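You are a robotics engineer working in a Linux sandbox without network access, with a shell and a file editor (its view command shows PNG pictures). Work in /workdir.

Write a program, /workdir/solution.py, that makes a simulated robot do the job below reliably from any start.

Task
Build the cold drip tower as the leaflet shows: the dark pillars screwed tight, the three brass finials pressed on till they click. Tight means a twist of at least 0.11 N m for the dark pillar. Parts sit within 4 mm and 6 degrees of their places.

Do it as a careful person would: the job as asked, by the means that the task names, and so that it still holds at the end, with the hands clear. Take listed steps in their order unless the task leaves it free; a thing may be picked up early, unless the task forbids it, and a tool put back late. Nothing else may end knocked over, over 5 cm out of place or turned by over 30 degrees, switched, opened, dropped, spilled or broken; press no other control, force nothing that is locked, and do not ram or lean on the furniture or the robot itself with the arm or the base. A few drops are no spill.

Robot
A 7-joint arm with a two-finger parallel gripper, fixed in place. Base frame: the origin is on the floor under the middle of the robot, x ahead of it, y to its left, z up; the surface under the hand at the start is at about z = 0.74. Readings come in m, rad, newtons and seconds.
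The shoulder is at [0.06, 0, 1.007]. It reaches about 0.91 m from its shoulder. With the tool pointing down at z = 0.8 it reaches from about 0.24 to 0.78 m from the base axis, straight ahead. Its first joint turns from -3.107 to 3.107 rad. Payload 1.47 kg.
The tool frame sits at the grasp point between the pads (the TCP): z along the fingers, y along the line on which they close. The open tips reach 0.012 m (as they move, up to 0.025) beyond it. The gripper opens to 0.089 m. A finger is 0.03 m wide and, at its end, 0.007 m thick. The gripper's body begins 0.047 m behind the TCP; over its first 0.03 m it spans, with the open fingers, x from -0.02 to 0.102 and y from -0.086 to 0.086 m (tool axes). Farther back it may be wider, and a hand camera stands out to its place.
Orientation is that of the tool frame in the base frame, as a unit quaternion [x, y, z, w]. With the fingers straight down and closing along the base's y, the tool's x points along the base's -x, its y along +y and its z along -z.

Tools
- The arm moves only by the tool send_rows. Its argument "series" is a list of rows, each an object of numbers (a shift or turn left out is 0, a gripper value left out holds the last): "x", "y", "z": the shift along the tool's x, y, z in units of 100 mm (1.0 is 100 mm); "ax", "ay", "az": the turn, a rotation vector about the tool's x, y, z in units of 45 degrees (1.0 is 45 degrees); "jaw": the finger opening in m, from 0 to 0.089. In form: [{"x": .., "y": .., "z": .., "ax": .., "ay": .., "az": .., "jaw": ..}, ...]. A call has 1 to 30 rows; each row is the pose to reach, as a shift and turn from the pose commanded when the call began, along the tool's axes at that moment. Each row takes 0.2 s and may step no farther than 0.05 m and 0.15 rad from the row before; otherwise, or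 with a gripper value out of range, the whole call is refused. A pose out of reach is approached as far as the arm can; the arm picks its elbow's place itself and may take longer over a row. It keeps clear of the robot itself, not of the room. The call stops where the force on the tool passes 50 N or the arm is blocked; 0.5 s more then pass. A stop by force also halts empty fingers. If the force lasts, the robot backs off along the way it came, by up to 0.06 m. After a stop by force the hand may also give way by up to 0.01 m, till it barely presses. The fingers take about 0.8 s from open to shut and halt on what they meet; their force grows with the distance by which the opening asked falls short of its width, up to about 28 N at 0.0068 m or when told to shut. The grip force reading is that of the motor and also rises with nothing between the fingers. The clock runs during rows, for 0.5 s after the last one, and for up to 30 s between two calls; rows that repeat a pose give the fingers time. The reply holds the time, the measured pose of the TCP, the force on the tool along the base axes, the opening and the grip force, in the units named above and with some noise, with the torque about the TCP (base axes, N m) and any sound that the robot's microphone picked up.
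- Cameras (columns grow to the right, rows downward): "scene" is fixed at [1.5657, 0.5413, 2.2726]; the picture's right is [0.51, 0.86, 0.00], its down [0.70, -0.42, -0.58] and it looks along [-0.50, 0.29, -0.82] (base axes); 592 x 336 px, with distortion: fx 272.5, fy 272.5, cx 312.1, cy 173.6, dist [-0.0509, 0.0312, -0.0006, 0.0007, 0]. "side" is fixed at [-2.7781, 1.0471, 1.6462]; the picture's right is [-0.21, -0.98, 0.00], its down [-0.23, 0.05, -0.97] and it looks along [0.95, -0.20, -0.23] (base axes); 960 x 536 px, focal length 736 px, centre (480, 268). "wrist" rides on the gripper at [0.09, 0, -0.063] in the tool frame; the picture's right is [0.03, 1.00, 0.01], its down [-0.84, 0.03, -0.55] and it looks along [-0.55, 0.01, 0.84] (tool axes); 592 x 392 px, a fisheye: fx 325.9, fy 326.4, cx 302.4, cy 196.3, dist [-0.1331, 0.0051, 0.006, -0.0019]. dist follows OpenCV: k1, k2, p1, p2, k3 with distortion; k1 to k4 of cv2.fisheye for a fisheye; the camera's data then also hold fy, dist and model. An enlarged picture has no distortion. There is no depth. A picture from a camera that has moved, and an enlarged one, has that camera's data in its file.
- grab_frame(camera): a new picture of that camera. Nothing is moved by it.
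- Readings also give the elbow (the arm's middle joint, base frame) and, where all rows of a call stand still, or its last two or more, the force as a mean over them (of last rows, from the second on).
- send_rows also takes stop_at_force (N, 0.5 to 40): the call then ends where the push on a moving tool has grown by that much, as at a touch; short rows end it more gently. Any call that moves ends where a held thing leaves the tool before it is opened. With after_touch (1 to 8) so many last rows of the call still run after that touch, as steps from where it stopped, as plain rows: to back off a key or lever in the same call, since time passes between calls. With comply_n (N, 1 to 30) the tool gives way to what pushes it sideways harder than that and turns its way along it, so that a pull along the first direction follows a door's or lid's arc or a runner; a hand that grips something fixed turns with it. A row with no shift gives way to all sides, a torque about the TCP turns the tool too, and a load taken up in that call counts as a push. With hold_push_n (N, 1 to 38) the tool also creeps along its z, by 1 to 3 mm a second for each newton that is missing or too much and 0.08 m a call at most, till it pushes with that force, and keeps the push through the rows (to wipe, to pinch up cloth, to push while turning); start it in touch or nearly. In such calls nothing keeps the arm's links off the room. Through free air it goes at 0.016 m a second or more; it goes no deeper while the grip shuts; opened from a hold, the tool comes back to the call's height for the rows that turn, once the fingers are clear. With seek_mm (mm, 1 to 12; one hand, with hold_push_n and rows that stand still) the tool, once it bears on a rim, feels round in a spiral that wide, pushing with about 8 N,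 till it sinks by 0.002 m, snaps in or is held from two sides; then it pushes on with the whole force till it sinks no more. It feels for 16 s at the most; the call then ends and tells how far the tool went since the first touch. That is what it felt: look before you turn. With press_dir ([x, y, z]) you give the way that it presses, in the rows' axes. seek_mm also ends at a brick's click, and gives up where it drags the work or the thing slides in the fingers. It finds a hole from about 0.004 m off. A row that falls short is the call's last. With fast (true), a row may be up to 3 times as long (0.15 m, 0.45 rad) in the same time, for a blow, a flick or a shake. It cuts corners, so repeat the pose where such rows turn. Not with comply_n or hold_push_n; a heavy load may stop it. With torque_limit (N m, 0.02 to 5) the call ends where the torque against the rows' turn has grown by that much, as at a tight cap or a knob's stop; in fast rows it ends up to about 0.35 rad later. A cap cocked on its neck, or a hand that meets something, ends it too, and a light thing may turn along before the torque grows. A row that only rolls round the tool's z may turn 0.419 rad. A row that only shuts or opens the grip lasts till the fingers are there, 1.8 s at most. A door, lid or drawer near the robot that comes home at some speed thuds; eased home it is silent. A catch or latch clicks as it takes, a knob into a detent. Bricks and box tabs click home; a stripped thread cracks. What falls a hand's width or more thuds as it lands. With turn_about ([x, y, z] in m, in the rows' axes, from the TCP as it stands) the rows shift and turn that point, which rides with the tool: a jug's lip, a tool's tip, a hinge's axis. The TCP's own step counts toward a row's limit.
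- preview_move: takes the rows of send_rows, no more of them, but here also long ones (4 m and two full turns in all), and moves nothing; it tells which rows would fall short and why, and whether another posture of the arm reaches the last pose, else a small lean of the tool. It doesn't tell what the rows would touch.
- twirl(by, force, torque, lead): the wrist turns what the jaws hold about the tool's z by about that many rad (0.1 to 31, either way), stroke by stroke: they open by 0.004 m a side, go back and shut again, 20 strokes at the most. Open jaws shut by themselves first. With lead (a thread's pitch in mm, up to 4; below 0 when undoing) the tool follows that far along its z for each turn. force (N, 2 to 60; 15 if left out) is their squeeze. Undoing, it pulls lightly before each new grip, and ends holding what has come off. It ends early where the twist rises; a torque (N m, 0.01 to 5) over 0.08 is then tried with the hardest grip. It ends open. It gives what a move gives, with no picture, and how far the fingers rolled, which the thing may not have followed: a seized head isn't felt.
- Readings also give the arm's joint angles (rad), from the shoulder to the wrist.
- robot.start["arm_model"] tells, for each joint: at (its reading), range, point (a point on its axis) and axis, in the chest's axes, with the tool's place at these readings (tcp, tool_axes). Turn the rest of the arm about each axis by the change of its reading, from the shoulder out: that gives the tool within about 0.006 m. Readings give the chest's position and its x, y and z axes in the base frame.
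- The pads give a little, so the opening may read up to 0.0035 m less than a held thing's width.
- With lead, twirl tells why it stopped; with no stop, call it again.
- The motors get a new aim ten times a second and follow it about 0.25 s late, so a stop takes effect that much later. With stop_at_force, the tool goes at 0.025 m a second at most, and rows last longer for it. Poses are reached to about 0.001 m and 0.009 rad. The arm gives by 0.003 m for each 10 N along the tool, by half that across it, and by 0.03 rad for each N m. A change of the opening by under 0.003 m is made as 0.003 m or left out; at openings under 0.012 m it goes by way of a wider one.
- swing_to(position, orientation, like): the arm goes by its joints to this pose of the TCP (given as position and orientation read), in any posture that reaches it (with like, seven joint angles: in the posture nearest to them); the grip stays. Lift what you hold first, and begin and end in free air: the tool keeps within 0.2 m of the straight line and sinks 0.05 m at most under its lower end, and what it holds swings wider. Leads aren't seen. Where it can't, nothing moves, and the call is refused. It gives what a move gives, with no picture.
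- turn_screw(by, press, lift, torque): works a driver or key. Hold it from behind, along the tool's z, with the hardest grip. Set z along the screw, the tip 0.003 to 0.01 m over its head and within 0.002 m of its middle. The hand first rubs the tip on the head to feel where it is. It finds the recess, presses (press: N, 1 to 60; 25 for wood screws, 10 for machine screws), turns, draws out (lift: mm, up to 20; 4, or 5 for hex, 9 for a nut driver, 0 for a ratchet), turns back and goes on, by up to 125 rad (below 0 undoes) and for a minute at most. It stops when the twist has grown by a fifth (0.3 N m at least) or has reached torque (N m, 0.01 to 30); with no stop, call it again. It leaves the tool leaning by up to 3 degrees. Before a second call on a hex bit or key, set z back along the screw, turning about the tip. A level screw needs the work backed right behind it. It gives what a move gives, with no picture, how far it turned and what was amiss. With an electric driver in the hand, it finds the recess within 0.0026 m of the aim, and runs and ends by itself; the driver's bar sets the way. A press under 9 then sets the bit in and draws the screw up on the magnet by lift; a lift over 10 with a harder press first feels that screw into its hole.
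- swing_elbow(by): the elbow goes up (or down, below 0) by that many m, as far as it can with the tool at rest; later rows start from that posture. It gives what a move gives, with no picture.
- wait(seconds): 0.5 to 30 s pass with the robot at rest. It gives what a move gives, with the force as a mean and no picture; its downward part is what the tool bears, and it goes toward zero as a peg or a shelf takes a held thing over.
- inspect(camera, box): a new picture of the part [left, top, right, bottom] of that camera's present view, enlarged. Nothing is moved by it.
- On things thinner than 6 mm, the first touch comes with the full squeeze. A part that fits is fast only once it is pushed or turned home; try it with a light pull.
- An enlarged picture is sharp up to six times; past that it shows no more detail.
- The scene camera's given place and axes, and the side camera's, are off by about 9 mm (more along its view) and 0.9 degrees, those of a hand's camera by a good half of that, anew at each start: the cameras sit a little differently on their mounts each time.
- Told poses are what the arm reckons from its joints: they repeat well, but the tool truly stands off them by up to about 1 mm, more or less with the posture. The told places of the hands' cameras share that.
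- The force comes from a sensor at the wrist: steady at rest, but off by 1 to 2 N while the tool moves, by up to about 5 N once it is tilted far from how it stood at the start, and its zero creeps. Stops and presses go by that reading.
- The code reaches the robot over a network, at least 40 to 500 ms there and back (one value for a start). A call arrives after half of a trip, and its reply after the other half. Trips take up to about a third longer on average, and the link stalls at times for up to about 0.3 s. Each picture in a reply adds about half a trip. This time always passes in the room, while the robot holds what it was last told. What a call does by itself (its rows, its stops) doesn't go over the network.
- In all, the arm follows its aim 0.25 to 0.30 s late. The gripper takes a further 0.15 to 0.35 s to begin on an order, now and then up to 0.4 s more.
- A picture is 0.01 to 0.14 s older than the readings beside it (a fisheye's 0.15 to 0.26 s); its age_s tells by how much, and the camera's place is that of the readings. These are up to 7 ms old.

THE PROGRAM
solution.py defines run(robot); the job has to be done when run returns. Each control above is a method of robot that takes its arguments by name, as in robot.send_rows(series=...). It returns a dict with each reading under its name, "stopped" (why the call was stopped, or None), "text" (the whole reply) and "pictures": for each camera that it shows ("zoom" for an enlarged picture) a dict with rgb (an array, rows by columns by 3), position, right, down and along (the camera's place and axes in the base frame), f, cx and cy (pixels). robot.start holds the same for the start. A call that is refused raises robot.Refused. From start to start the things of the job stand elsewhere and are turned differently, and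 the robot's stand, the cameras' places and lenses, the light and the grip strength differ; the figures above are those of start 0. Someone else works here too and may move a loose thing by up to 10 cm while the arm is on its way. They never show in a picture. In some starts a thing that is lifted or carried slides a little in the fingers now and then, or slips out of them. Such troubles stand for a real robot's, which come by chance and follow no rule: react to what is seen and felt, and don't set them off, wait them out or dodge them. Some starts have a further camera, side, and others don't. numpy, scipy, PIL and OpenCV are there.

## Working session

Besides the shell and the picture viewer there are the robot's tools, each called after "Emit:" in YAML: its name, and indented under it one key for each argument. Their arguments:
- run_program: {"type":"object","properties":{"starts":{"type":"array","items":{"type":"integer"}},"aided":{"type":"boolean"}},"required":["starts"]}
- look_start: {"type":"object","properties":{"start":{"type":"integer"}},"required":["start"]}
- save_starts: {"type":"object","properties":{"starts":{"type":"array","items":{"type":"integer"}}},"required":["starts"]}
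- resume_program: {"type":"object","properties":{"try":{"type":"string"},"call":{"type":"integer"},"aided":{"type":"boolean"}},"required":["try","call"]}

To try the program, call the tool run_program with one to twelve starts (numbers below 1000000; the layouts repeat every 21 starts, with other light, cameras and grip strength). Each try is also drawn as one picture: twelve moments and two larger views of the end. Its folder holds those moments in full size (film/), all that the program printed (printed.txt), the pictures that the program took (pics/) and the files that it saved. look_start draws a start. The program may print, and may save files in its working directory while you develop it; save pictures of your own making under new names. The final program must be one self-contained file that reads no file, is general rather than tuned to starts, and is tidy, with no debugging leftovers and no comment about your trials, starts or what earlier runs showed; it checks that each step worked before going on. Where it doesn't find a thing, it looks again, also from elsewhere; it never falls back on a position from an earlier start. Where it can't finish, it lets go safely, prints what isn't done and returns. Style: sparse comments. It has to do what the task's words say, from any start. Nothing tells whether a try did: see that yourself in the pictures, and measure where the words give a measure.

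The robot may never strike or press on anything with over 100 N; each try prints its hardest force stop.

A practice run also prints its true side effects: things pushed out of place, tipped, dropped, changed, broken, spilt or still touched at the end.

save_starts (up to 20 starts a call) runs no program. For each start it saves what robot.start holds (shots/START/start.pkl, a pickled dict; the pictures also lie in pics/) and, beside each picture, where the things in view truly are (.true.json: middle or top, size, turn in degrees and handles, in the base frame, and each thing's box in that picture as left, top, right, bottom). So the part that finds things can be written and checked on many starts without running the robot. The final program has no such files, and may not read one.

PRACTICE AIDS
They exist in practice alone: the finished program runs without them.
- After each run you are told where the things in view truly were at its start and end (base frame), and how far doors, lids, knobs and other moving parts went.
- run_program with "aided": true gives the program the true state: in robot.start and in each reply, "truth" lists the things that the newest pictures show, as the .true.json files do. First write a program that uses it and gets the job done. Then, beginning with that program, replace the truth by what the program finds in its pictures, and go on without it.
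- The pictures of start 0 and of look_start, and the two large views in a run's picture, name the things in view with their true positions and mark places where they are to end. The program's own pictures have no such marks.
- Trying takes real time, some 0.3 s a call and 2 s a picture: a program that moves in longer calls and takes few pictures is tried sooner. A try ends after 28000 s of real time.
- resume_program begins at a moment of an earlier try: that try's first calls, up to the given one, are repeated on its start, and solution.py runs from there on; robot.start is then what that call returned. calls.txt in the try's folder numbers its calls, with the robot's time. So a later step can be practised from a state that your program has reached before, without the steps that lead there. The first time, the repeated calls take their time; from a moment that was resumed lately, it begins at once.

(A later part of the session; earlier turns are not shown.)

```bash
cd /workdir && cat src/50_eye.py
```

```text
# ---------------------------------------------------------------- finding things

class Eye:
    def __init__(self, hand):
        self.hand, self.robot, self.room, self.arm = hand, hand.robot, hand.room, hand.arm
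        self.mount = np.zeros(6)
        self.neutral = 0.0         # the warmth of the table's colour
        self.stations = []         # poses over the table, each with what was first seen from there
        self.rejected = []         # guesses that proved wrong
        picture, (origin, axes) = self.robot.start["pictures"]["wrist"], hand.pose
        on_tool = {name: np.array(picture[name]) @ axes for name in ("right", "down", "along")}
        self.lens = View({**picture, **on_tool, "position": (picture["position"] - origin) @ axes}, self.mount)

    def view(self, picture):
        view, finger = View(picture, self.mount), finger_balls(self.hand.opening)
        for side in (-1, 1):
            view.hide(self.hand.pose[0] + (finger_corners(self.hand.opening) * [1, side, 1]) @ self.hand.pose[1].T)
            for ball in carried(finger[-3:] * [1, side, 1, 1], self.hand.pose):
                view.hide(ball[:3] + ball[3] * spokes(12, unit(view.origin - ball[:3])))
        return view

    def frame(self):
        self.hand.rest()
        return self.view(self.robot.grab_frame(camera="wrist")["pictures"]["wrist"])

    def zoom(self, parts, margin=0.02):
        balls = np.vstack([part.seen_from(self.hand.pose).balls() for part in parts])
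        balls = balls[self.lens.facing(balls[:, :3])]
        if not len(balls):
            return self.frame()
        pixels = self.lens.project(balls[:, :3])
        spread = ((balls[:, 3] + margin) / self.lens.pixel_size(balls[:, :3]))[:, None]
        rows, columns = self.lens.clear.shape
        limits = np.array([[0.15 * columns, 0], [0.85 * columns, rows]])
        low, high = np.clip([(pixels - spread).min(0), (pixels + spread).max(0)], *limits)
        middle = np.clip((low + high) / 2, limits[0] + 60, limits[1] - 60)
        box = np.r_[np.minimum(low, middle - 60), np.maximum(high, middle + 60)]
        self.hand.rest()
        return self.view(self.robot.inspect(camera="wrist", box=box.tolist())["pictures"]["zoom"])

    def viewpoint(self, point, distance, roll=0.0, lean=0.0, aside=0.0):
        axes = tool_axes(self.arm.azimuth(point) + roll, lean)
        return point - axes @ (self.lens.origin + self.lens.axes @ unit(np.array([aside, -0.2, 1])) * distance), axes

    def go(self, pose):
        """Tries to bring the open hand to this viewpoint."""
        if not self.hand.fits(pose, OPEN):
            return False
        self.hand.travel(pose, OPEN)
        return True

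    def sweep(self, azimuths, radius, height):
        """Frames of the table at this distance from the shoulder, taken from above."""
        pitch = angle_between(self.lens.axes[:, 2], UP) + 0.05 + np.arctan2(min(radius - 0.52, 0), height)
        if abs(self.arm.azimuth(self.hand.pose[0]) - azimuths[-1]) < abs(azimuths[-1] - azimuths[0]) / 2:
            azimuths = azimuths[::-1]
        views = []
        for azimuth in azimuths:
            axes = tool_axes(azimuth, pitch)
            camera = self.arm.place(azimuth, max(radius, 0.52), self.room.table + height)
            if self.go((camera - axes @ self.lens.origin, axes)):
                views.append(self.frame())
                self.stations.append((self.hand.aim, views[-1]))
        return views

    def survey(self):
        """Finds the base, sets the camera right by it, and takes stock of the kit."""
        room = self.room
        room.fixtures, room.loose, self.stations = [post(room.table * UP, 0.3, 2)], [], []
        for azimuths in (np.arange(-70, 111, 20), np.arange(-160, 161, 16)):
            views = self.sweep(np.radians(azimuths), 0.52, 0.48)
            base = self.find_base(views)
            if base:
                break
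        else:
            raise Trouble("the base is not to be seen")
        room.fixtures = [post(room.table * UP, 0.19, 2)] + leaflet_cylinders(views, stereo_points(views), room.table)
        sights = self.sight_inserts(base, [(0.42, 0, 0.4, 0), (0.36, 0, 0.2, 0.35), (0.36, 0, 0.2, -0.35),
                                           (0.35, 1.5, 0.5, 0), (0.36, 2.1, 0, 0), (0.35, -1.5, 0.5, 0)])
        base = self.calibrate(base, sights)
        views += self.sweep(self.arm.azimuth(base.foot) + np.radians(np.arange(-45, 66, 22)), 0.6, 0.45)
        self.take_stock(views)
        points = stereo_points(views)
        room.fixtures = leaflet_cylinders(views, points, room.table)
        room.fixtures += self.clutter(points)
        sights += self.sight_inserts(base, [(0.24, -2.1, 0, 0), (0.22, -1, 0.2, 0), (0.21, 0, 0, 0),
                                            (0.22, 1, 0.2, 0), (0.24, 2.1, 0, 0)])
        self.calibrate(base, sights)
        room.homes = [copy.copy(part) for part in room.loose]

    def find_base(self, views):
        self.neutral = np.percentile([view.warmth[150:300, 200:400] for view in views], 25)
        shifts = disc(0.8, 5 * MM)
        guesses = [Part(BASE, size * MM, at_height(self.arm.shoulder, self.room.table)) for size in (0.91, 0.97, 1.03, 1.09)]
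        found = search(guesses, views, shifts[norm(shifts) > 0.25], 8 * MM, self.neutral)
        return found[0] if found and found[0].score > 0.4 else None

    def sight_inserts(self, base, viewpoints):
        """Views of the base, each with the arm's joints and the pixels of the three inserts."""
        sights = []
        for viewpoint in viewpoints:
            if not self.go(self.viewpoint(base.top, *viewpoint)):
                continue
            views = [self.zoom([base], 0.012)]
            guesses = [Part(BASE, base.size * scale, base.foot) for scale in np.arange(0.92, 1.09, 0.02)]
            seen = search(guesses, views, disc(0.026, 2 * MM), 3 * MM)[0]
            seen = refine(seen, views, [5 * MM, 5 * MM, 0.01, 0.01, 0.01, 0], 3 * MM)
            seen = refine(spin_to_holes(seen, views), views, [3 * MM, 3 * MM, 5 * MM, 0.01, 0.01, 0.03])
            if seen.score > 0.6:
                inserts = [refine(Part(INSERT, seen.size, place, seen.axes), views, [MM, MM, 0, 0, 0, 0], MM).foot
                           for place in seen.pillar_places(28)]
                sights.append((views[0], self.hand.joints, views[0].project(np.array(inserts)), seen))
        return sights

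    def calibrate(self, base, sights):
        """Solves for the camera's mount, the base's place and the kit's scale, allowing for joint errors."""
        if len(sights) < 3:
            raise Trouble("the base is not seen well enough")

        def misses(state):
            inserts, errors = state[6:9] + state[9] * heading(state[10] + THIRDS), []
            for view, joints, pixels, _ in sights:
                view.remount(state[:6])
                (told, _, told_axes), (true, _, true_axes) = self.arm.forward(joints), self.arm.forward(joints + state[11:])
                skew = true_axes @ told_axes.T
                view.origin, view.axes = true[-1] + skew @ (view.origin - told[-1]), skew @ view.axes
                error = min((np.roll(pixels, k, 0) - view.project(inserts) for k in range(3)), key=np.linalg.norm)
                errors.append(error * view.pixel_size(state[6:9]))
            return np.r_[np.ravel(errors) / (0.15 * MM), state[:6] / 0.008, state[11:] / 0.0012]

        spin = bearing(sights[0][3].axes[:, 0])
        state = np.r_[self.mount, base.at(28), PITCH_RADIUS * base.size, spin, np.zeros(7)]
        state = least_squares(misses, state, x_scale=0.01).x
        if np.std(misses(state)) > 4:
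            raise Trouble("the views of the base do not agree")
        size = state[9] / PITCH_RADIUS
        base = Part(BASE, size, state[6:9] - 28 * size * UP, turn(state[10] * UP))
        for part in self.room.loose:
            part.size, part.foot = size, part.foot + (base.foot[2] - self.room.table) * UP
        self.mount, self.room.table, self.room.tower = state[:6], base.foot[2], [base]
        for view in [self.lens] + [view for _, view in self.stations]:
            view.remount(self.mount)
        return base

    def clutter(self, points):
        """Posts for whatever stands on the table besides the parts."""
        room, known = self.room, self.room.cylinders()
        points = np.array([point for point in points
                           if point[2] < room.table + 0.3 and clearance(np.r_[point, 0], known) > 0.035])
        posts = [post(at_height(point, room.table), point[2] - room.table + 0.01, 0.015)
                 for point in points if (norm(points - point) < 0.025).sum() > 3]
        for part in room.loose:
            if part.kind in (DARK, PALE, CUP) and not part.lying:
                posts.append(post(at_height(part.foot, room.table), 20 * part.size, 0.045))
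            if part.kind is CUP and not part.lying:
                posts.append(post(at_height(part.foot, room.table), 57 * part.size, 27 * part.size))
        return posts

    def resting_ways(self, kind, height, lying):
        """The part as it may rest this high over the table, with its middle over the origin."""
        size = self.room.tower[0].size
        part = Part(kind, size, (self.room.table + height * size) * UP)
        axes = np.sin(kind.on_side) * spokes(16) + np.cos(kind.on_side) * UP
        return [part.pointed(part.at(kind.radius - 0.4), axis) for axis in axes] if lying else [part]

    def places(self, middle, radius, step=3 * MM):
        places = at_height(middle, 0) + disc(radius, step)
        reach = self.arm.reach(places)
        aside = wrap(self.arm.azimuth(places) - self.arm.azimuth(self.room.tower[0].foot))
        return places[(reach > 0.17) & (reach < 0.92) & (np.abs(aside) < 1.45)]

    def take_stock(self, views):
        room = self.room
        for kind in KIT:
            board = [part.foot for part in room.loose if part.kind is DARK and kind in (CUP, PALE)]
            places = self.places(np.median(board, 0), 0.22) if board else self.places(room.tower[0].foot, 0.72)
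            found = self.candidates(self.resting_ways(kind, kind.rest, kind is FINIAL), views, places, kind.count + 4)
            room.loose += [part for part in found[:kind.count] if part.score > (0.2 if board else 0.3)]

    def candidates(self, guesses, views, places, count):
        """The likeliest parts at these places that are none of the known ones, the best first."""
        kind, found = guesses[0].kind, []
        places = places[self.unoccupied(guesses[0], places)]
        if kind is FINIAL:
            views = [view.silhouettes(at_height(view.origin, self.room.table), self.neutral) for view in views]
        for part in search(guesses, views, places, 4 * MM, self.neutral, count):
            part = refine(part, nearest(views, part.middle), self.slack(part), 3 * MM)
            tint = tint_scores(part[None], views, self.neutral)[0]
            part.score = edge_scores(part[None], views, 2 * MM)[0] * min(1, tint / 0.7)
            if kind in (DARK, PALE) and (shade(part, nearest(views, part.middle)) < -0.3) != (kind is DARK):
                part.score *= 0.7
            found.append(part)
        return sorted(found, key=lambda part: -part.score)

    def strays(self, lost, views, places):
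        """Poses that the part may have where the views show most new edges."""
        room, found = self.room, []
        spots, total = places + (room.table + 0.7 * lost.radius) * UP, 0
        for view in views:
            edges = view.edge_field(1)
            blur = 0.35 * lost.kind.height * lost.size / view.pixel_size(at_height(view.origin, room.table))
            edges = cv2.GaussianBlur(np.dstack([norm(edges[..., :2]), view.clear]), (0, 0), blur)
            total += lookup(edges, view.project(spots[None]))[0] * (unit(spots - view.origin) @ view.axes[:, 2:] > 0.7)
        novelty = total[:, 0] / (total[:, 1] + 0.5) / (0.3 + norm((spots - lost.middle)[:, :2]))
        for _ in range(6):
            spot = spots[novelty.argmax()]
            novelty[norm(spots - spot) < 0.03 + 0.4 * lost.kind.height * lost.size] = 0
            found += hunt(lost, nearest(views, spot), at_height(spot, room.table), 0.04, 1)
        return found

    def seek(self, lost):
        """Looks for a part that is not where it was, first about that place and then all over the table."""
        room, kind, views, changes = self.room, lost.kind, [], []
        stations = sorted((station for station in self.stations if self.hand.fits(station[0], OPEN)),
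                          key=lambda station: norm((station[1].origin - lost.middle)[:2]))
        for batch, radius in ((stations[:5], 0.25), (stations[5:], 1.2)):
            for pose, earlier in sorted(batch, key=lambda station: self.arm.azimuth(station[0][0])):
                self.go(pose)
                views.append(self.frame().without(room.tower[1:]))
                changes.append(views[-1].since(earlier, room.table))
            guesses = self.strays(lost, changes, self.places(lost.middle, radius, 0.01))
            for way in {(kind.rest, False), (0, kind is FINIAL)}:
                guesses += self.candidates(self.resting_ways(kind, *way), views, self.places(lost.middle, radius), 4)
            for guess in guesses:
                guess.score *= (not self.is_other(guess, lost)) * 0.7 ** self.rejections(guess)
            guesses = [guess for guess in sorted(guesses, key=lambda guess: -guess.score)[:4] if guess.score > 0.25]
            if norm((lost.middle - room.plate.foot)[:2]) < 0.15:
                guesses += [lost.resting(spot, UP) for spot in room.plate.top + 0.05 * spokes(3)]
            tried = []
            for guess in guesses:
                if all(norm(guess.middle - other.middle) > 0.015 for other in tried):
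                    if seen := self.examine(guess):
                        return room.loose.insert(0, seen)
                    tried.append(guess)
            self.rejected += tried

    def find(self, kind):
        """A loose part of this kind; when none is known, the table is searched from more and more places."""
        base = self.room.tower[0]
        for radius, height in ((0.42, 0.58), (0.66, 0.42), (None, None)):
            if part := next((part for part in self.room.loose if part.kind is kind), None):
                return part
            if radius:
                self.sweep(self.arm.azimuth(base.foot) + np.radians(np.arange(-60, 81, 20)), radius, height)
                self.seek(Part(kind, base.size, base.foot))
        raise Stuck(f"no {kind.name} is to be seen")

    def rejections(self, part):
        return sum(other.kind is part.kind and norm(other.middle - part.middle) < 0.015 for other in self.rejected)

    def unoccupied(self, part, shifts):
        """For each shift, whether the part would be clear of the known parts there."""
        free = np.ones(len(shifts), bool)
        for other in self.room.loose + self.room.tower:
            near = np.flatnonzero(norm(part.middle + shifts - other.middle) < 0.2)
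            balls = np.c_[part.middle + shifts[near], np.full(len(near), 0.65 * part.radius)]
            free[near] &= gaps(balls, other.cylinders()) > 0
        return free

    def is_other(self, seen, part):
        """Whether what was taken for the part is another one that is known."""
        inside = (clearance(np.r_[seen.middle, 2 * MM], other.cylinders()) < 0 for other in self.room.loose if other is not part)
        return any(inside) or any(norm(other.middle - seen.middle) < 0.012 for other in self.room.tower)

    @staticmethod
    def slack(part):
        """How far a loose part may be off its resting way."""
        if part.kind is SHELF:
            return [5 * MM, 5 * MM, 5 * MM, 0.1, 0.1, 0.03]
        return [4 * MM, 4 * MM, 0.1 * MM, 0.002, 0.002, 0.2 * part.lying]

    def confirm(self, part):
        """Looks closely at a loose part below the hand; gives it as it is seen, or None."""
        views, guesses, fits = [self.zoom([part], 0.025)], [part], []
        if part.kind is FINIAL:
            views = [views[0].silhouettes(part.middle, np.percentile(views[0].warmth, 30))]
            guesses = [part.nudged(np.r_[0, 0, 0, angle * UP]) for angle in np.arange(24) * np.pi / 12]
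        for guess in [part] + search(guesses, views, disc(0.022, MM), 1.5 * MM):
            if part.kind is SHELF:
                guess = spin_to_holes(refine(guess, views, self.slack(part), 6 * MM), views)
            fits.append(refine(guess, views, self.slack(part)))
        seen = max(fits, key=lambda fit: fit.score)
        sure = seen.score > (0.8 if part.kind is FINIAL else 0.6)
        return seen if sure and not self.is_other(seen, part) else None

    def examine(self, part):
        """Looks at a part from all round; gives it as it lies, any way up, or None."""
        room, views, fits = self.room, [], []
        for roll in (-2.3, -0.8, 0.8, 2.3):
            poses = (self.viewpoint(part.middle, far, roll, lean) for far in (0.27, 0.34, 0.42) for lean in (-0.1, 0.2, 0.5, -0.4))
            if any(map(self.go, poses)):
                view = self.zoom([part], 0.03 + 0.3 * part.kind.height * part.size)
                views.append(view.without([other for other in room.tower if other.top[2] > part.middle[2] + 0.03
                                           and norm(other.top - view.origin) < norm(part.middle - view.origin)]))
        if len(views) < 2:
            return None
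        shapes = [view.silhouettes(part.middle, np.percentile(view.warmth, 30)) for view in views if part.kind is FINIAL]
        for sights in filter(None, (views, shapes)):
            guesses = hunt(part, sights, at_height(part.middle, max(part.bottom - 0.012, room.table)), 0.04, 2)
            for guess in guesses[:1]:
                guesses += hunt(part, sights, at_height(guess.middle, max(guess.bottom, room.table) - 3 * MM), 0.014, 2)
            for guess in guesses:
                seen = refine(spin_to_holes(guess, sights) if part.kind is SHELF else guess, sights, [3 * MM] * 3 + [0.1] * 3)
                if seen.bottom > room.table - 0.2 * seen.radius - 3 * MM and not self.is_other(seen, part):
                    fits.append(seen.placed(seen.foot, score=(guess.score + seen.score) / 2))
        seen = max(fits, key=lambda fit: fit.score - 0.01 * fit.tilt, default=None)
        if not seen or seen.score < (0.5 if part.kind in GLASS else 0.78 if part.kind is FINIAL else 0.65):
            return None
        if part.kind is FINIAL and abs(seen.tilt - FINIAL.on_side) < 0.3 and seen.bottom < room.table + 3 * MM:
            seen = seen.nudged(np.r_[0, 0, 0, (FINIAL.on_side - seen.tilt) * unit(np.cross(UP, seen.axis))])
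        known = [seen] + [other for other in room.loose + room.tower if other is not part]
        self.map_racks(seen, [view.without(known) for view in views])
        return seen

    def map_racks(self, part, views):
        """Notes the spots beside the part that have the colour of wood in every view."""
        room, spots = self.room, at_height(part.middle, self.room.table + 11 * MM) + disc(0.07, 5 * MM)
        spots = spots[gaps(np.c_[spots, np.full(len(spots), 3 * MM)], np.vstack(room.fixtures + [part.cylinders()])) > 0]
        if len(spots):
            warmth, clear = np.array([lookup(np.dstack([view.warmth, view.clear]), view.project(spots[None]))[0] for view in views]).T
            wood = ((warmth > self.neutral + 0.3) | (clear < 1)).all(1) & ((clear == 1).sum(1) > 1)
            room.racks = [post(at_height(spot, room.table), 15 * part.size, 3 * MM) for spot in spots[wood]]

    def measure(self, part, tilt=0.0005):
        """Looks closely at a part of the tower; gives it as it is seen about its place, or None."""
        covers = [other for other in self.room.tower if other.foot[2] > part.foot[2] + 5 * MM and other.top[2] > part.top[2]]
        views = [self.zoom([part], 0.01).without(covers + self.hand.load)]
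        slack = [3 * MM, 3 * MM] + ([MM, tilt, tilt, 0.05] if part.kind.holes else [0, tilt, tilt, 0])
        guesses = [part] + search([part], views, disc(0.012, MM), 1.5 * MM)
        fits = [refine(guess, views, slack) for guess in guesses]
        seen = fits[1] if fits[1].score > fits[0].score + 0.1 else fits[0]
        seen.foot[2] = part.foot[2]
        return seen if seen.score > 0.5 and views[0].origin[2] > part.top[2] + 0.02 else None

    def track(self):
        """Sets the whole tower right by its topmost plate; tells whether that is seen."""
        if seen := self.measure(self.room.plate):
            self.room.move_tower(seen)
        return bool(seen)

    def check_tower(self):
        """Looks down at the tower, which may have been shifted or turned."""
        plate = self.room.plate
        if not any(self.go(self.viewpoint(plate.top, far, 0, lean)) for far in (0.3, 0.36, 0.44) for lean in (0, 0.3, 0.6)):
            raise Trouble("the tower cannot be looked at")
        views = [self.frame().without(self.hand.load)]
        seen = search([plate], views, disc(0.14, 2 * MM), 3 * MM)[0]
        seen = refine(seen, views, [3 * MM, 3 * MM, 0, 0, 0, 0], 3 * MM)
        pillars = [part for part in self.room.tower if part.kind in (DARK, PALE)]
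        if pillars:
            angles = np.radians(np.arange(-180, 180))
            turns = turn(angles[:, None] * UP)
            fits = [edge_scores(part.placed(seen.foot + turns @ (part.foot - plate.foot)), views, 2 * MM) for part in pillars]
            seen.axes = turns[np.argmax(np.mean(fits, 0) - 0.03 * np.abs(angles))] @ plate.axes
        if seen.score > 0.45:
            self.room.move_tower(seen if pillars else spin_to_holes(seen, views))
        self.track()

    def measure_held(self):
        """Sees how the part sits in the fingers, where it may have slid or swung."""
        hand = self.hand
        part, axes = hand.held.carried(hand.pose), hand.pose[1]
        views = [self.zoom([part], 0.012)]
        slack = [MM, 0.5 * MM, MM, 0.004, 0.02, 0.03 * (part.kind is SHELF)]
        seen = refine(part, views, slack, frame=axes)
        if seen.score < 0.75:
            pivot = hand.pose[0] + (fingertip(hand.opening) - 8 * MM) * axes[:, 2]
            swings = [turn(angle * axes[:, 1]) for angle in np.arange(-0.3, 0.31, 0.03)]
            swung = [part.placed(pivot + swing @ (part.foot - pivot), swing @ part.axes) for swing in swings]
            slides = [MM * (down * -UP + across * np.cross(UP, axes[:, 1])) for down in range(-4, 56) for across in range(-2, 3)]
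            other = refine(search(swung, views, np.array(slides), 1.5 * MM)[0], views, slack, frame=axes)
            seen = other if other.score > max(seen.score + 0.12, 0.62) else seen
        if seen.score > 0.45:
            hand.held = seen.seen_from(hand.pose)
```

```bash
cd /workdir && sed -n 1,260p src/60_build.py
```

```text
# ---------------------------------------------------------------- building

SPINS = np.arange(36) * np.pi / 18
LEANS = (0, 0.15, -0.15, 0.3, -0.3, 0.45, -0.45, 0.6, 0.8, 1.0, 1.25)
TIGHT = 0.15


@dataclass(eq=False)
class Seat:
    """Where a part belongs: on these parts of the tower, with its foot at this height of the first."""
    kind: Kind
    on: list
    height: float
    hole: int = None

    def target(self):
        first = self.on[0]
        if self.hole is not None:
            return Part(self.kind, first.size, first.pillar_places(self.height)[self.hole])
        studs = np.array([part.top for part in self.on])
        middle = studs.mean(0)
        spin = np.angle(np.exp(3j * bearing(studs - middle)).sum()) / 3
        return Part(self.kind, first.size, at_height(middle, first.at(self.height)[2]), turn(spin * UP))

    def holds(self, part):
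        off = part.middle - self.target().middle
        return norm(off[:2]) < 3.5 * MM and abs(off[2]) < (3 + self.kind.proud) * MM and part.tilt < 0.08


def pose_for(part, held, spin=0.0):
    """The pose of the tool that has the held part where this one is."""
    axes = part.axes @ turn(spin * UP) @ held.axes.T
    return part.foot - axes @ held.foot, axes


def level_spins(part, held):
    """The spins about the part's axis at which the fingers close on a level line."""
    if not part.lying or abs(held.axis[1]) > 0.9:
        return SPINS
    return bearing(np.cross(part.axis, UP) @ part.axes) - bearing(held.axes[1]) + np.array([0, np.pi])


def grips(part):
    """Ways to hold the part as it lies, the best first: their costs, the part in the tool frame, and its width."""
    shelf, found = part.kind is SHELF, []
    tilts = (part.tilt, -part.tilt) if part.lying and not shelf else (np.pi * round(part.tilt / np.pi),)
    points = np.array([(x, 0, -depth) for x in np.arange(-12.5, 13, 2.5) * (not shelf) for depth in range(4, 15)]) * MM
    corners = np.array([-EX, EX]) * 15 * MM - points[:, None]
    for (rank, (width, height, floor)), lean, tilt in itertools.product(enumerate(part.kind.holds), LEANS, tilts):
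        width, pitch = width * part.size, wrap(lean + tilt)
        axes = tool_axes(0.0, pitch).T
        past_floor = (floor - height) * part.size - (corners @ axes[:, 2]).min(1)
        past_bottom = part.bottom + 1.5 * MM - part.at(height)[2] - (corners @ tool_axes(0.0, lean)[2]).min(1)
        excess = np.maximum(np.maximum(past_floor, past_bottom), 0)
        flaws = (0.03 * points[:, 2] + 0.04 * np.abs(points[:, 0]) + 0.3 * excess) / MM
        cost = 0.8 * rank + 3 * abs(lean) + 0.3 * (lean < 0) + 2 * max(-pitch - 0.45, 0) + 0.3 * flaws.min()
        for side in (-1, 1) if shelf else (0,):
            point = points[flaws.argmin()] + [0, side * (part.radius - width / 2), fingertip(width)]
            found.append((cost, part.placed(point - height * part.size * axes[:, 2], axes), width))
    if part.kind is FINIAL and part.lying:
        length = FINIAL.height * part.size
        found.append((4, part.pointed((fingertip(length) - part.radius + 3 * MM) * UP, EY), length))
    return sorted(found, key=lambda grip: grip[0])


class Builder:
    def __init__(self, robot):
        self.robot, self.room = robot, Room()
        self.hand = Hand(robot, self.room)
        self.eye = Eye(self.hand)
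        self.origin = None         # the held part as it lay
        self.missing = None        # a part that is no longer where it was
        self.goal = self.hand.aim  # the pose that the hand last made for
        self.failed = []           # the goals at which the present step went wrong
        self.rolled = 0.0          # how far the present pillar is screwed in

    def best_pose(self, part, held, width, spins, rise):
        """The cost and pose of the tool that suit best to hold the part in its place, or None."""
        hand, others, options = self.hand, self.room.cylinders(without=part), []
        opened = hand_balls(width + 0.011 * (width > 0))
        balls, poses = np.vstack([opened, hand_balls(width)]), [pose_for(part, held, spin) for spin in spins]
        leans = np.array([angle_between(pose[1][:, 2], -UP) for pose in poses])
        for pose, lean in zip(poses, leans - leans.min()):
            if clearance(carried(balls, pose), others) > -MM:
                room = np.array([clearance(carried(balls, shifted(pose, lift * UP)), others[1:]) for lift in (0, 0.015)])
                doubt = sum(np.exp(-norm(place - pose[0]) / 0.02) * (axes[:, 1] @ pose[1][:, 1]) ** 8 for place, axes in self.failed)
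                options.append((0.15 * hand.arm.attitude(pose)[0] ** 2 + np.exp(-room / (6 * MM)).sum() + 3 * lean + doubt, pose))
        for cost, pose in sorted(options, key=lambda option: option[0]):
            passing = np.vstack([carried(opened, shifted(pose, lift * UP)) for lift in np.arange(0, 0.15, 0.01)])
            hindered = clearance(passing, others) < -MM or part.kind is not SHELF and clearance(passing, part.cylinders()) < -2 * MM
            joints = None if hindered else hand.posture(pose, others)
            approaches = hand.approaches(shifted(pose, rise * UP), joints, np.vstack([balls, held.balls()]), others)
            if joints is not None and next(approaches, None) is not None:
                return cost + abs(joints[2]), pose
        return None

    def seat_pose(self, target, held, width):
        spins = THIRDS if target.kind is SHELF else level_spins(target, held)
        return self.best_pose(target, held, width, spins, target.entry + 0.025)

    def plan_grip(self, part, target=None):
        """The best pose of the tool and width to take the part such that it can be brought to the target, or None."""
        least, best = np.inf, None
        for cost, held, width in grips(part):
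            spins = SPINS if part.kind is SHELF else level_spins(part, held)
            taking = cost < least and self.best_pose(part, held, width, spins, 0.05)
            putting = taking and (self.seat_pose(target, part.seen_from(taking[1]), width) if target else taking)
            if putting and cost + taking[0] + putting[0] < least:
                least, best = cost + taking[0] + putting[0], (taking[1], width)
        return best

    def hover(self, pose, least, opening=None):
        """Goes to the lowest free pose at least so far above this one, or else as high as the arm reaches."""
        self.goal, seed = pose, self.hand.posture(pose, self.room.cylinders())
        for rise in np.r_[least + np.arange(0, 0.3, 0.01), np.arange(least, 0, -0.01)]:
            if self.hand.fits(shifted(pose, rise * UP), opening, seed):
                return self.hand.travel(shifted(pose, rise * UP), opening, seed)
        raise Trouble("there is no room for the hand")

    def look_down_on(self, part, pose):
        self.hover(pose, part.top[2] - pose[0][2] + (0.13 if part.kind is SHELF else 0.07), OPEN)

    def locate(self, part, target):
        """Goes over a loose part for this target and sees just where it lies."""
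        doubted = self.failed and norm(self.failed[-1][0] - part.middle) < 0.06
        for _ in range(4):
            plan = not doubted and (self.plan_grip(part, target) or self.plan_grip(part))
            if plan:
                self.look_down_on(part, plan[0])
            confirmed = plan and self.eye.confirm(part)
            seen = confirmed or self.eye.examine(part)
            if not seen:
                self.disown(part)
                raise Trouble(f"there is no {part.kind.name} where one seemed to be")
            moved = norm(seen.foot - part.foot)
            part.update(seen)
            if moved < 6 * MM or not confirmed:
                break

    def disown(self, part):
        self.room.loose.remove(part)
        self.eye.rejected.append(part)
        self.missing = part

    def grasp(self, part, pose, width):
        """Closes the fingers on the part; gives the way back out."""
        hand, balls = self.hand, part.balls()
        above = part.axis if part.tilt < 0.3 or part.kind is SHELF else UP
        rise = ((balls[:, :3] - pose[0]) @ above + balls[:, 3]).max() + fingertip(width) + 7 * MM
        roomy = clearance(carried(hand_balls(width + 0.016), pose), self.room.cylinders(without=part)[1:]) > 2 * MM
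        self.hover(pose, np.clip(hand.aim[0][2] - pose[0][2], rise, rise + 0.12), width + (0.016 if roomy else 0.009))
        hand.settle(shifted(pose, rise * above))
        if hand.feel(-rise * above) and (hand.pose[0] - pose[0]) @ above > 2.5 * MM:
            raise Trouble(f"a finger met something on the way to the {part.kind.name}")
        hand.grip(0)
        if not -5 * MM < hand.opening - width < 2 * MM:
            hand.grip(max(width, hand.opening) + 0.016)
            raise Trouble(f"the fingers did not close on the {part.kind.name}")
        hand.clamp = hand.opening
        return above

    def pick(self, part, target, aside=False):
        """Lifts the part; where that grip will not bring it to the target, it is laid down elsewhere."""
        hand, direct = self.hand, not aside and self.plan_grip(part, target)
        plan = direct or self.plan_grip(part)
        if not plan:
            self.draw_out(part)
            raise Trouble(f"the {part.kind.name} cannot be gripped where it is")
        above = self.grasp(part, *plan)
        hand.held, self.origin = part.seen_from(plan[0]), part
        self.room.loose.remove(part)
        if hand.feel(0.03 * above, 8, 5 * MM):
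            hand.line(plan[0])
            self.room.loose.append(part)
            self.release()
            self.disown(part)
            raise Trouble(f"what looked like the {part.kind.name} does not come up")
        if not direct:
            self.lay_down(self.better_place(target) or part)
            raise Trouble(f"the {part.kind.name} had to be laid anew")

    def free_spots(self, part):
        """Spots amid the kit with room for the part and for the hand, the best first."""
        room = self.room
        taken = np.vstack([room.cylinders(without=part)[1:]] + [home.cylinders() for home in room.homes if home.kind.rest])
        spots = np.array([at_height((a.middle + b.middle) / 2, room.table) for a, b in itertools.combinations(room.homes, 2)])
        free = gaps(np.c_[spots + 0.02 * UP, np.full(len(spots), max(part.radius, norm(part.top - part.middle)))], taken)
        forearms = spots + np.linspace(0, 0.5, 6)[:, None, None] * (self.hand.arm.shoulder - spots)
        merits = 8 * np.minimum(free, 0.05) + 3 * norm((forearms - room.plate.foot)[..., :2]).min(0, initial=0.25)
        merits -= norm(spots - part.middle) + 2 * np.abs(self.hand.arm.reach(spots) - 0.48)
        return [spots[index] for index in np.argsort(-merits) if free[index] > 0.01]

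    def overshadowed(self, part):
        """Whether the finished tower would keep the arm from the part."""
        room, base = self.room, self.room.tower[0]
        loose, room.loose = room.loose, [Part(TOWER, base.size, base.foot)]
        plan, room.loose = self.plan_grip(part), loose
        return not plan

    def plan_stroke(self, part):
        """The pose and the shift with which the shut fingers draw the part into the open, from behind it or on it."""
        hand, others, body, fingers = self.hand, self.room.cylinders(without=part), part.balls(), hand_balls(0)
        lengths, ways = (0, 0.01, 0.03, 0.05), []
        for way in (unit(at_height(spot - part.middle, 0)) for spot in self.free_spots(part)):
            now, *later = (clearance(body + np.r_[length * way, 0], others[1:]) for length in lengths)
            if min(later) > min(now, 0) - 3 * MM and all(way @ other < 0.95 for other in ways):
                ways.append(way)
        for share, lean, way in itertools.product((1, 0.6, 0.3, 0), (0, 0.3, -0.3, 0.6, 0.9), ways[:5]):
            point = part.middle - share * (((part.middle - body[:, :3]) @ way + body[:, 3]).max() + 0.018) * way
            under = body[norm((body[:, :3] - point)[:, :2]) < body[:, 3] + 8 * MM]
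            point[2] = (under[:, 2] + under[:, 3]).max(initial=max(part.bottom, self.room.table)) + 0.015 * abs(lean) + 2 * MM
            tools = sorted((tool_axes(spin, lean) for spin in SPINS[::2]), key=lambda axes: -abs(axes[:, 1] @ way))
            for pose in ((point - fingertip(0) * axes[:, 2], axes) for axes in tools):
                stroke = [shifted(pose, length * way) for length in lengths]
                clear = all(clearance(carried(fingers, step), others) > 0 for step in stroke)
                joints = hand.posture(pose, others) if clear else None
                if (joints is not None and hand.posture(stroke[-1], others, joints) is not None
                        and next(hand.approaches(pose, joints, fingers, others), None) is not None):
                    return pose, lengths[-1] * way
        return None

    def draw_out(self, part):
        if stroke := self.plan_stroke(part):
            hand, (pose, shift) = self.hand, stroke
            self.hover(pose, 0.02, 0)
            hand.feel(pose[0] - hand.aim[0] - 5 * MM * UP, 2, 2 * MM)
            hand.feel(shift, 8)
            part.foot = part.foot + 0.6 * at_height(hand.pose[0] - pose[0], 0)
            hand.line(shifted(hand.aim, 0.02 * UP), 0.01)

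    def better_place(self, target):
        """The held part as it can be laid on a free spot for another grip that brings it to the target, or None."""
        hand, part = self.hand, self.origin
        axes = [UP] * (part.kind not in (DARK, PALE, CUP))
        axes += list(np.sin(part.kind.on_side) * spokes(8) + np.cos(part.kind.on_side) * UP) * (part.kind is not SHELF)
        for axis, spot in itertools.product(axes, self.free_spots(part)[:4]):
            laid = part.resting(spot, axis)
            if self.seat_pose(laid, hand.held, hand.clamp) and not self.overshadowed(laid) and self.plan_grip(laid, target):
                return laid
        return None

    def lay_down(self, part):
        self.bring(part)
        self.lower(part)
        self.room.loose.insert(0, part.placed(part.foot, self.hand.load[0].axes))
        self.release()

    def bring(self, target):
        """Carries the held part over its place and sees how it sits in the fingers by now."""
        plan = self.seat_pose(target, self.hand.held, self.hand.clamp)
        if not plan:
            raise Trouble(f"the place of the {target.kind.name} is out of reach")
        self.hover(plan[1], target.entry + 0.04)
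        self.eye.measure_held()

    def aligned(self, target):
        """The pose next to the present one that has the held part at the target."""
        now = self.hand.load[0]
        spin = bearing(turn_onto(now.axis, target.axis) @ now.axes[:, 0] @ target.axes)
        return pose_for(target, self.hand.held, spin - wrap(spin, THIRDS[1]) * (target.kind is SHELF))
```

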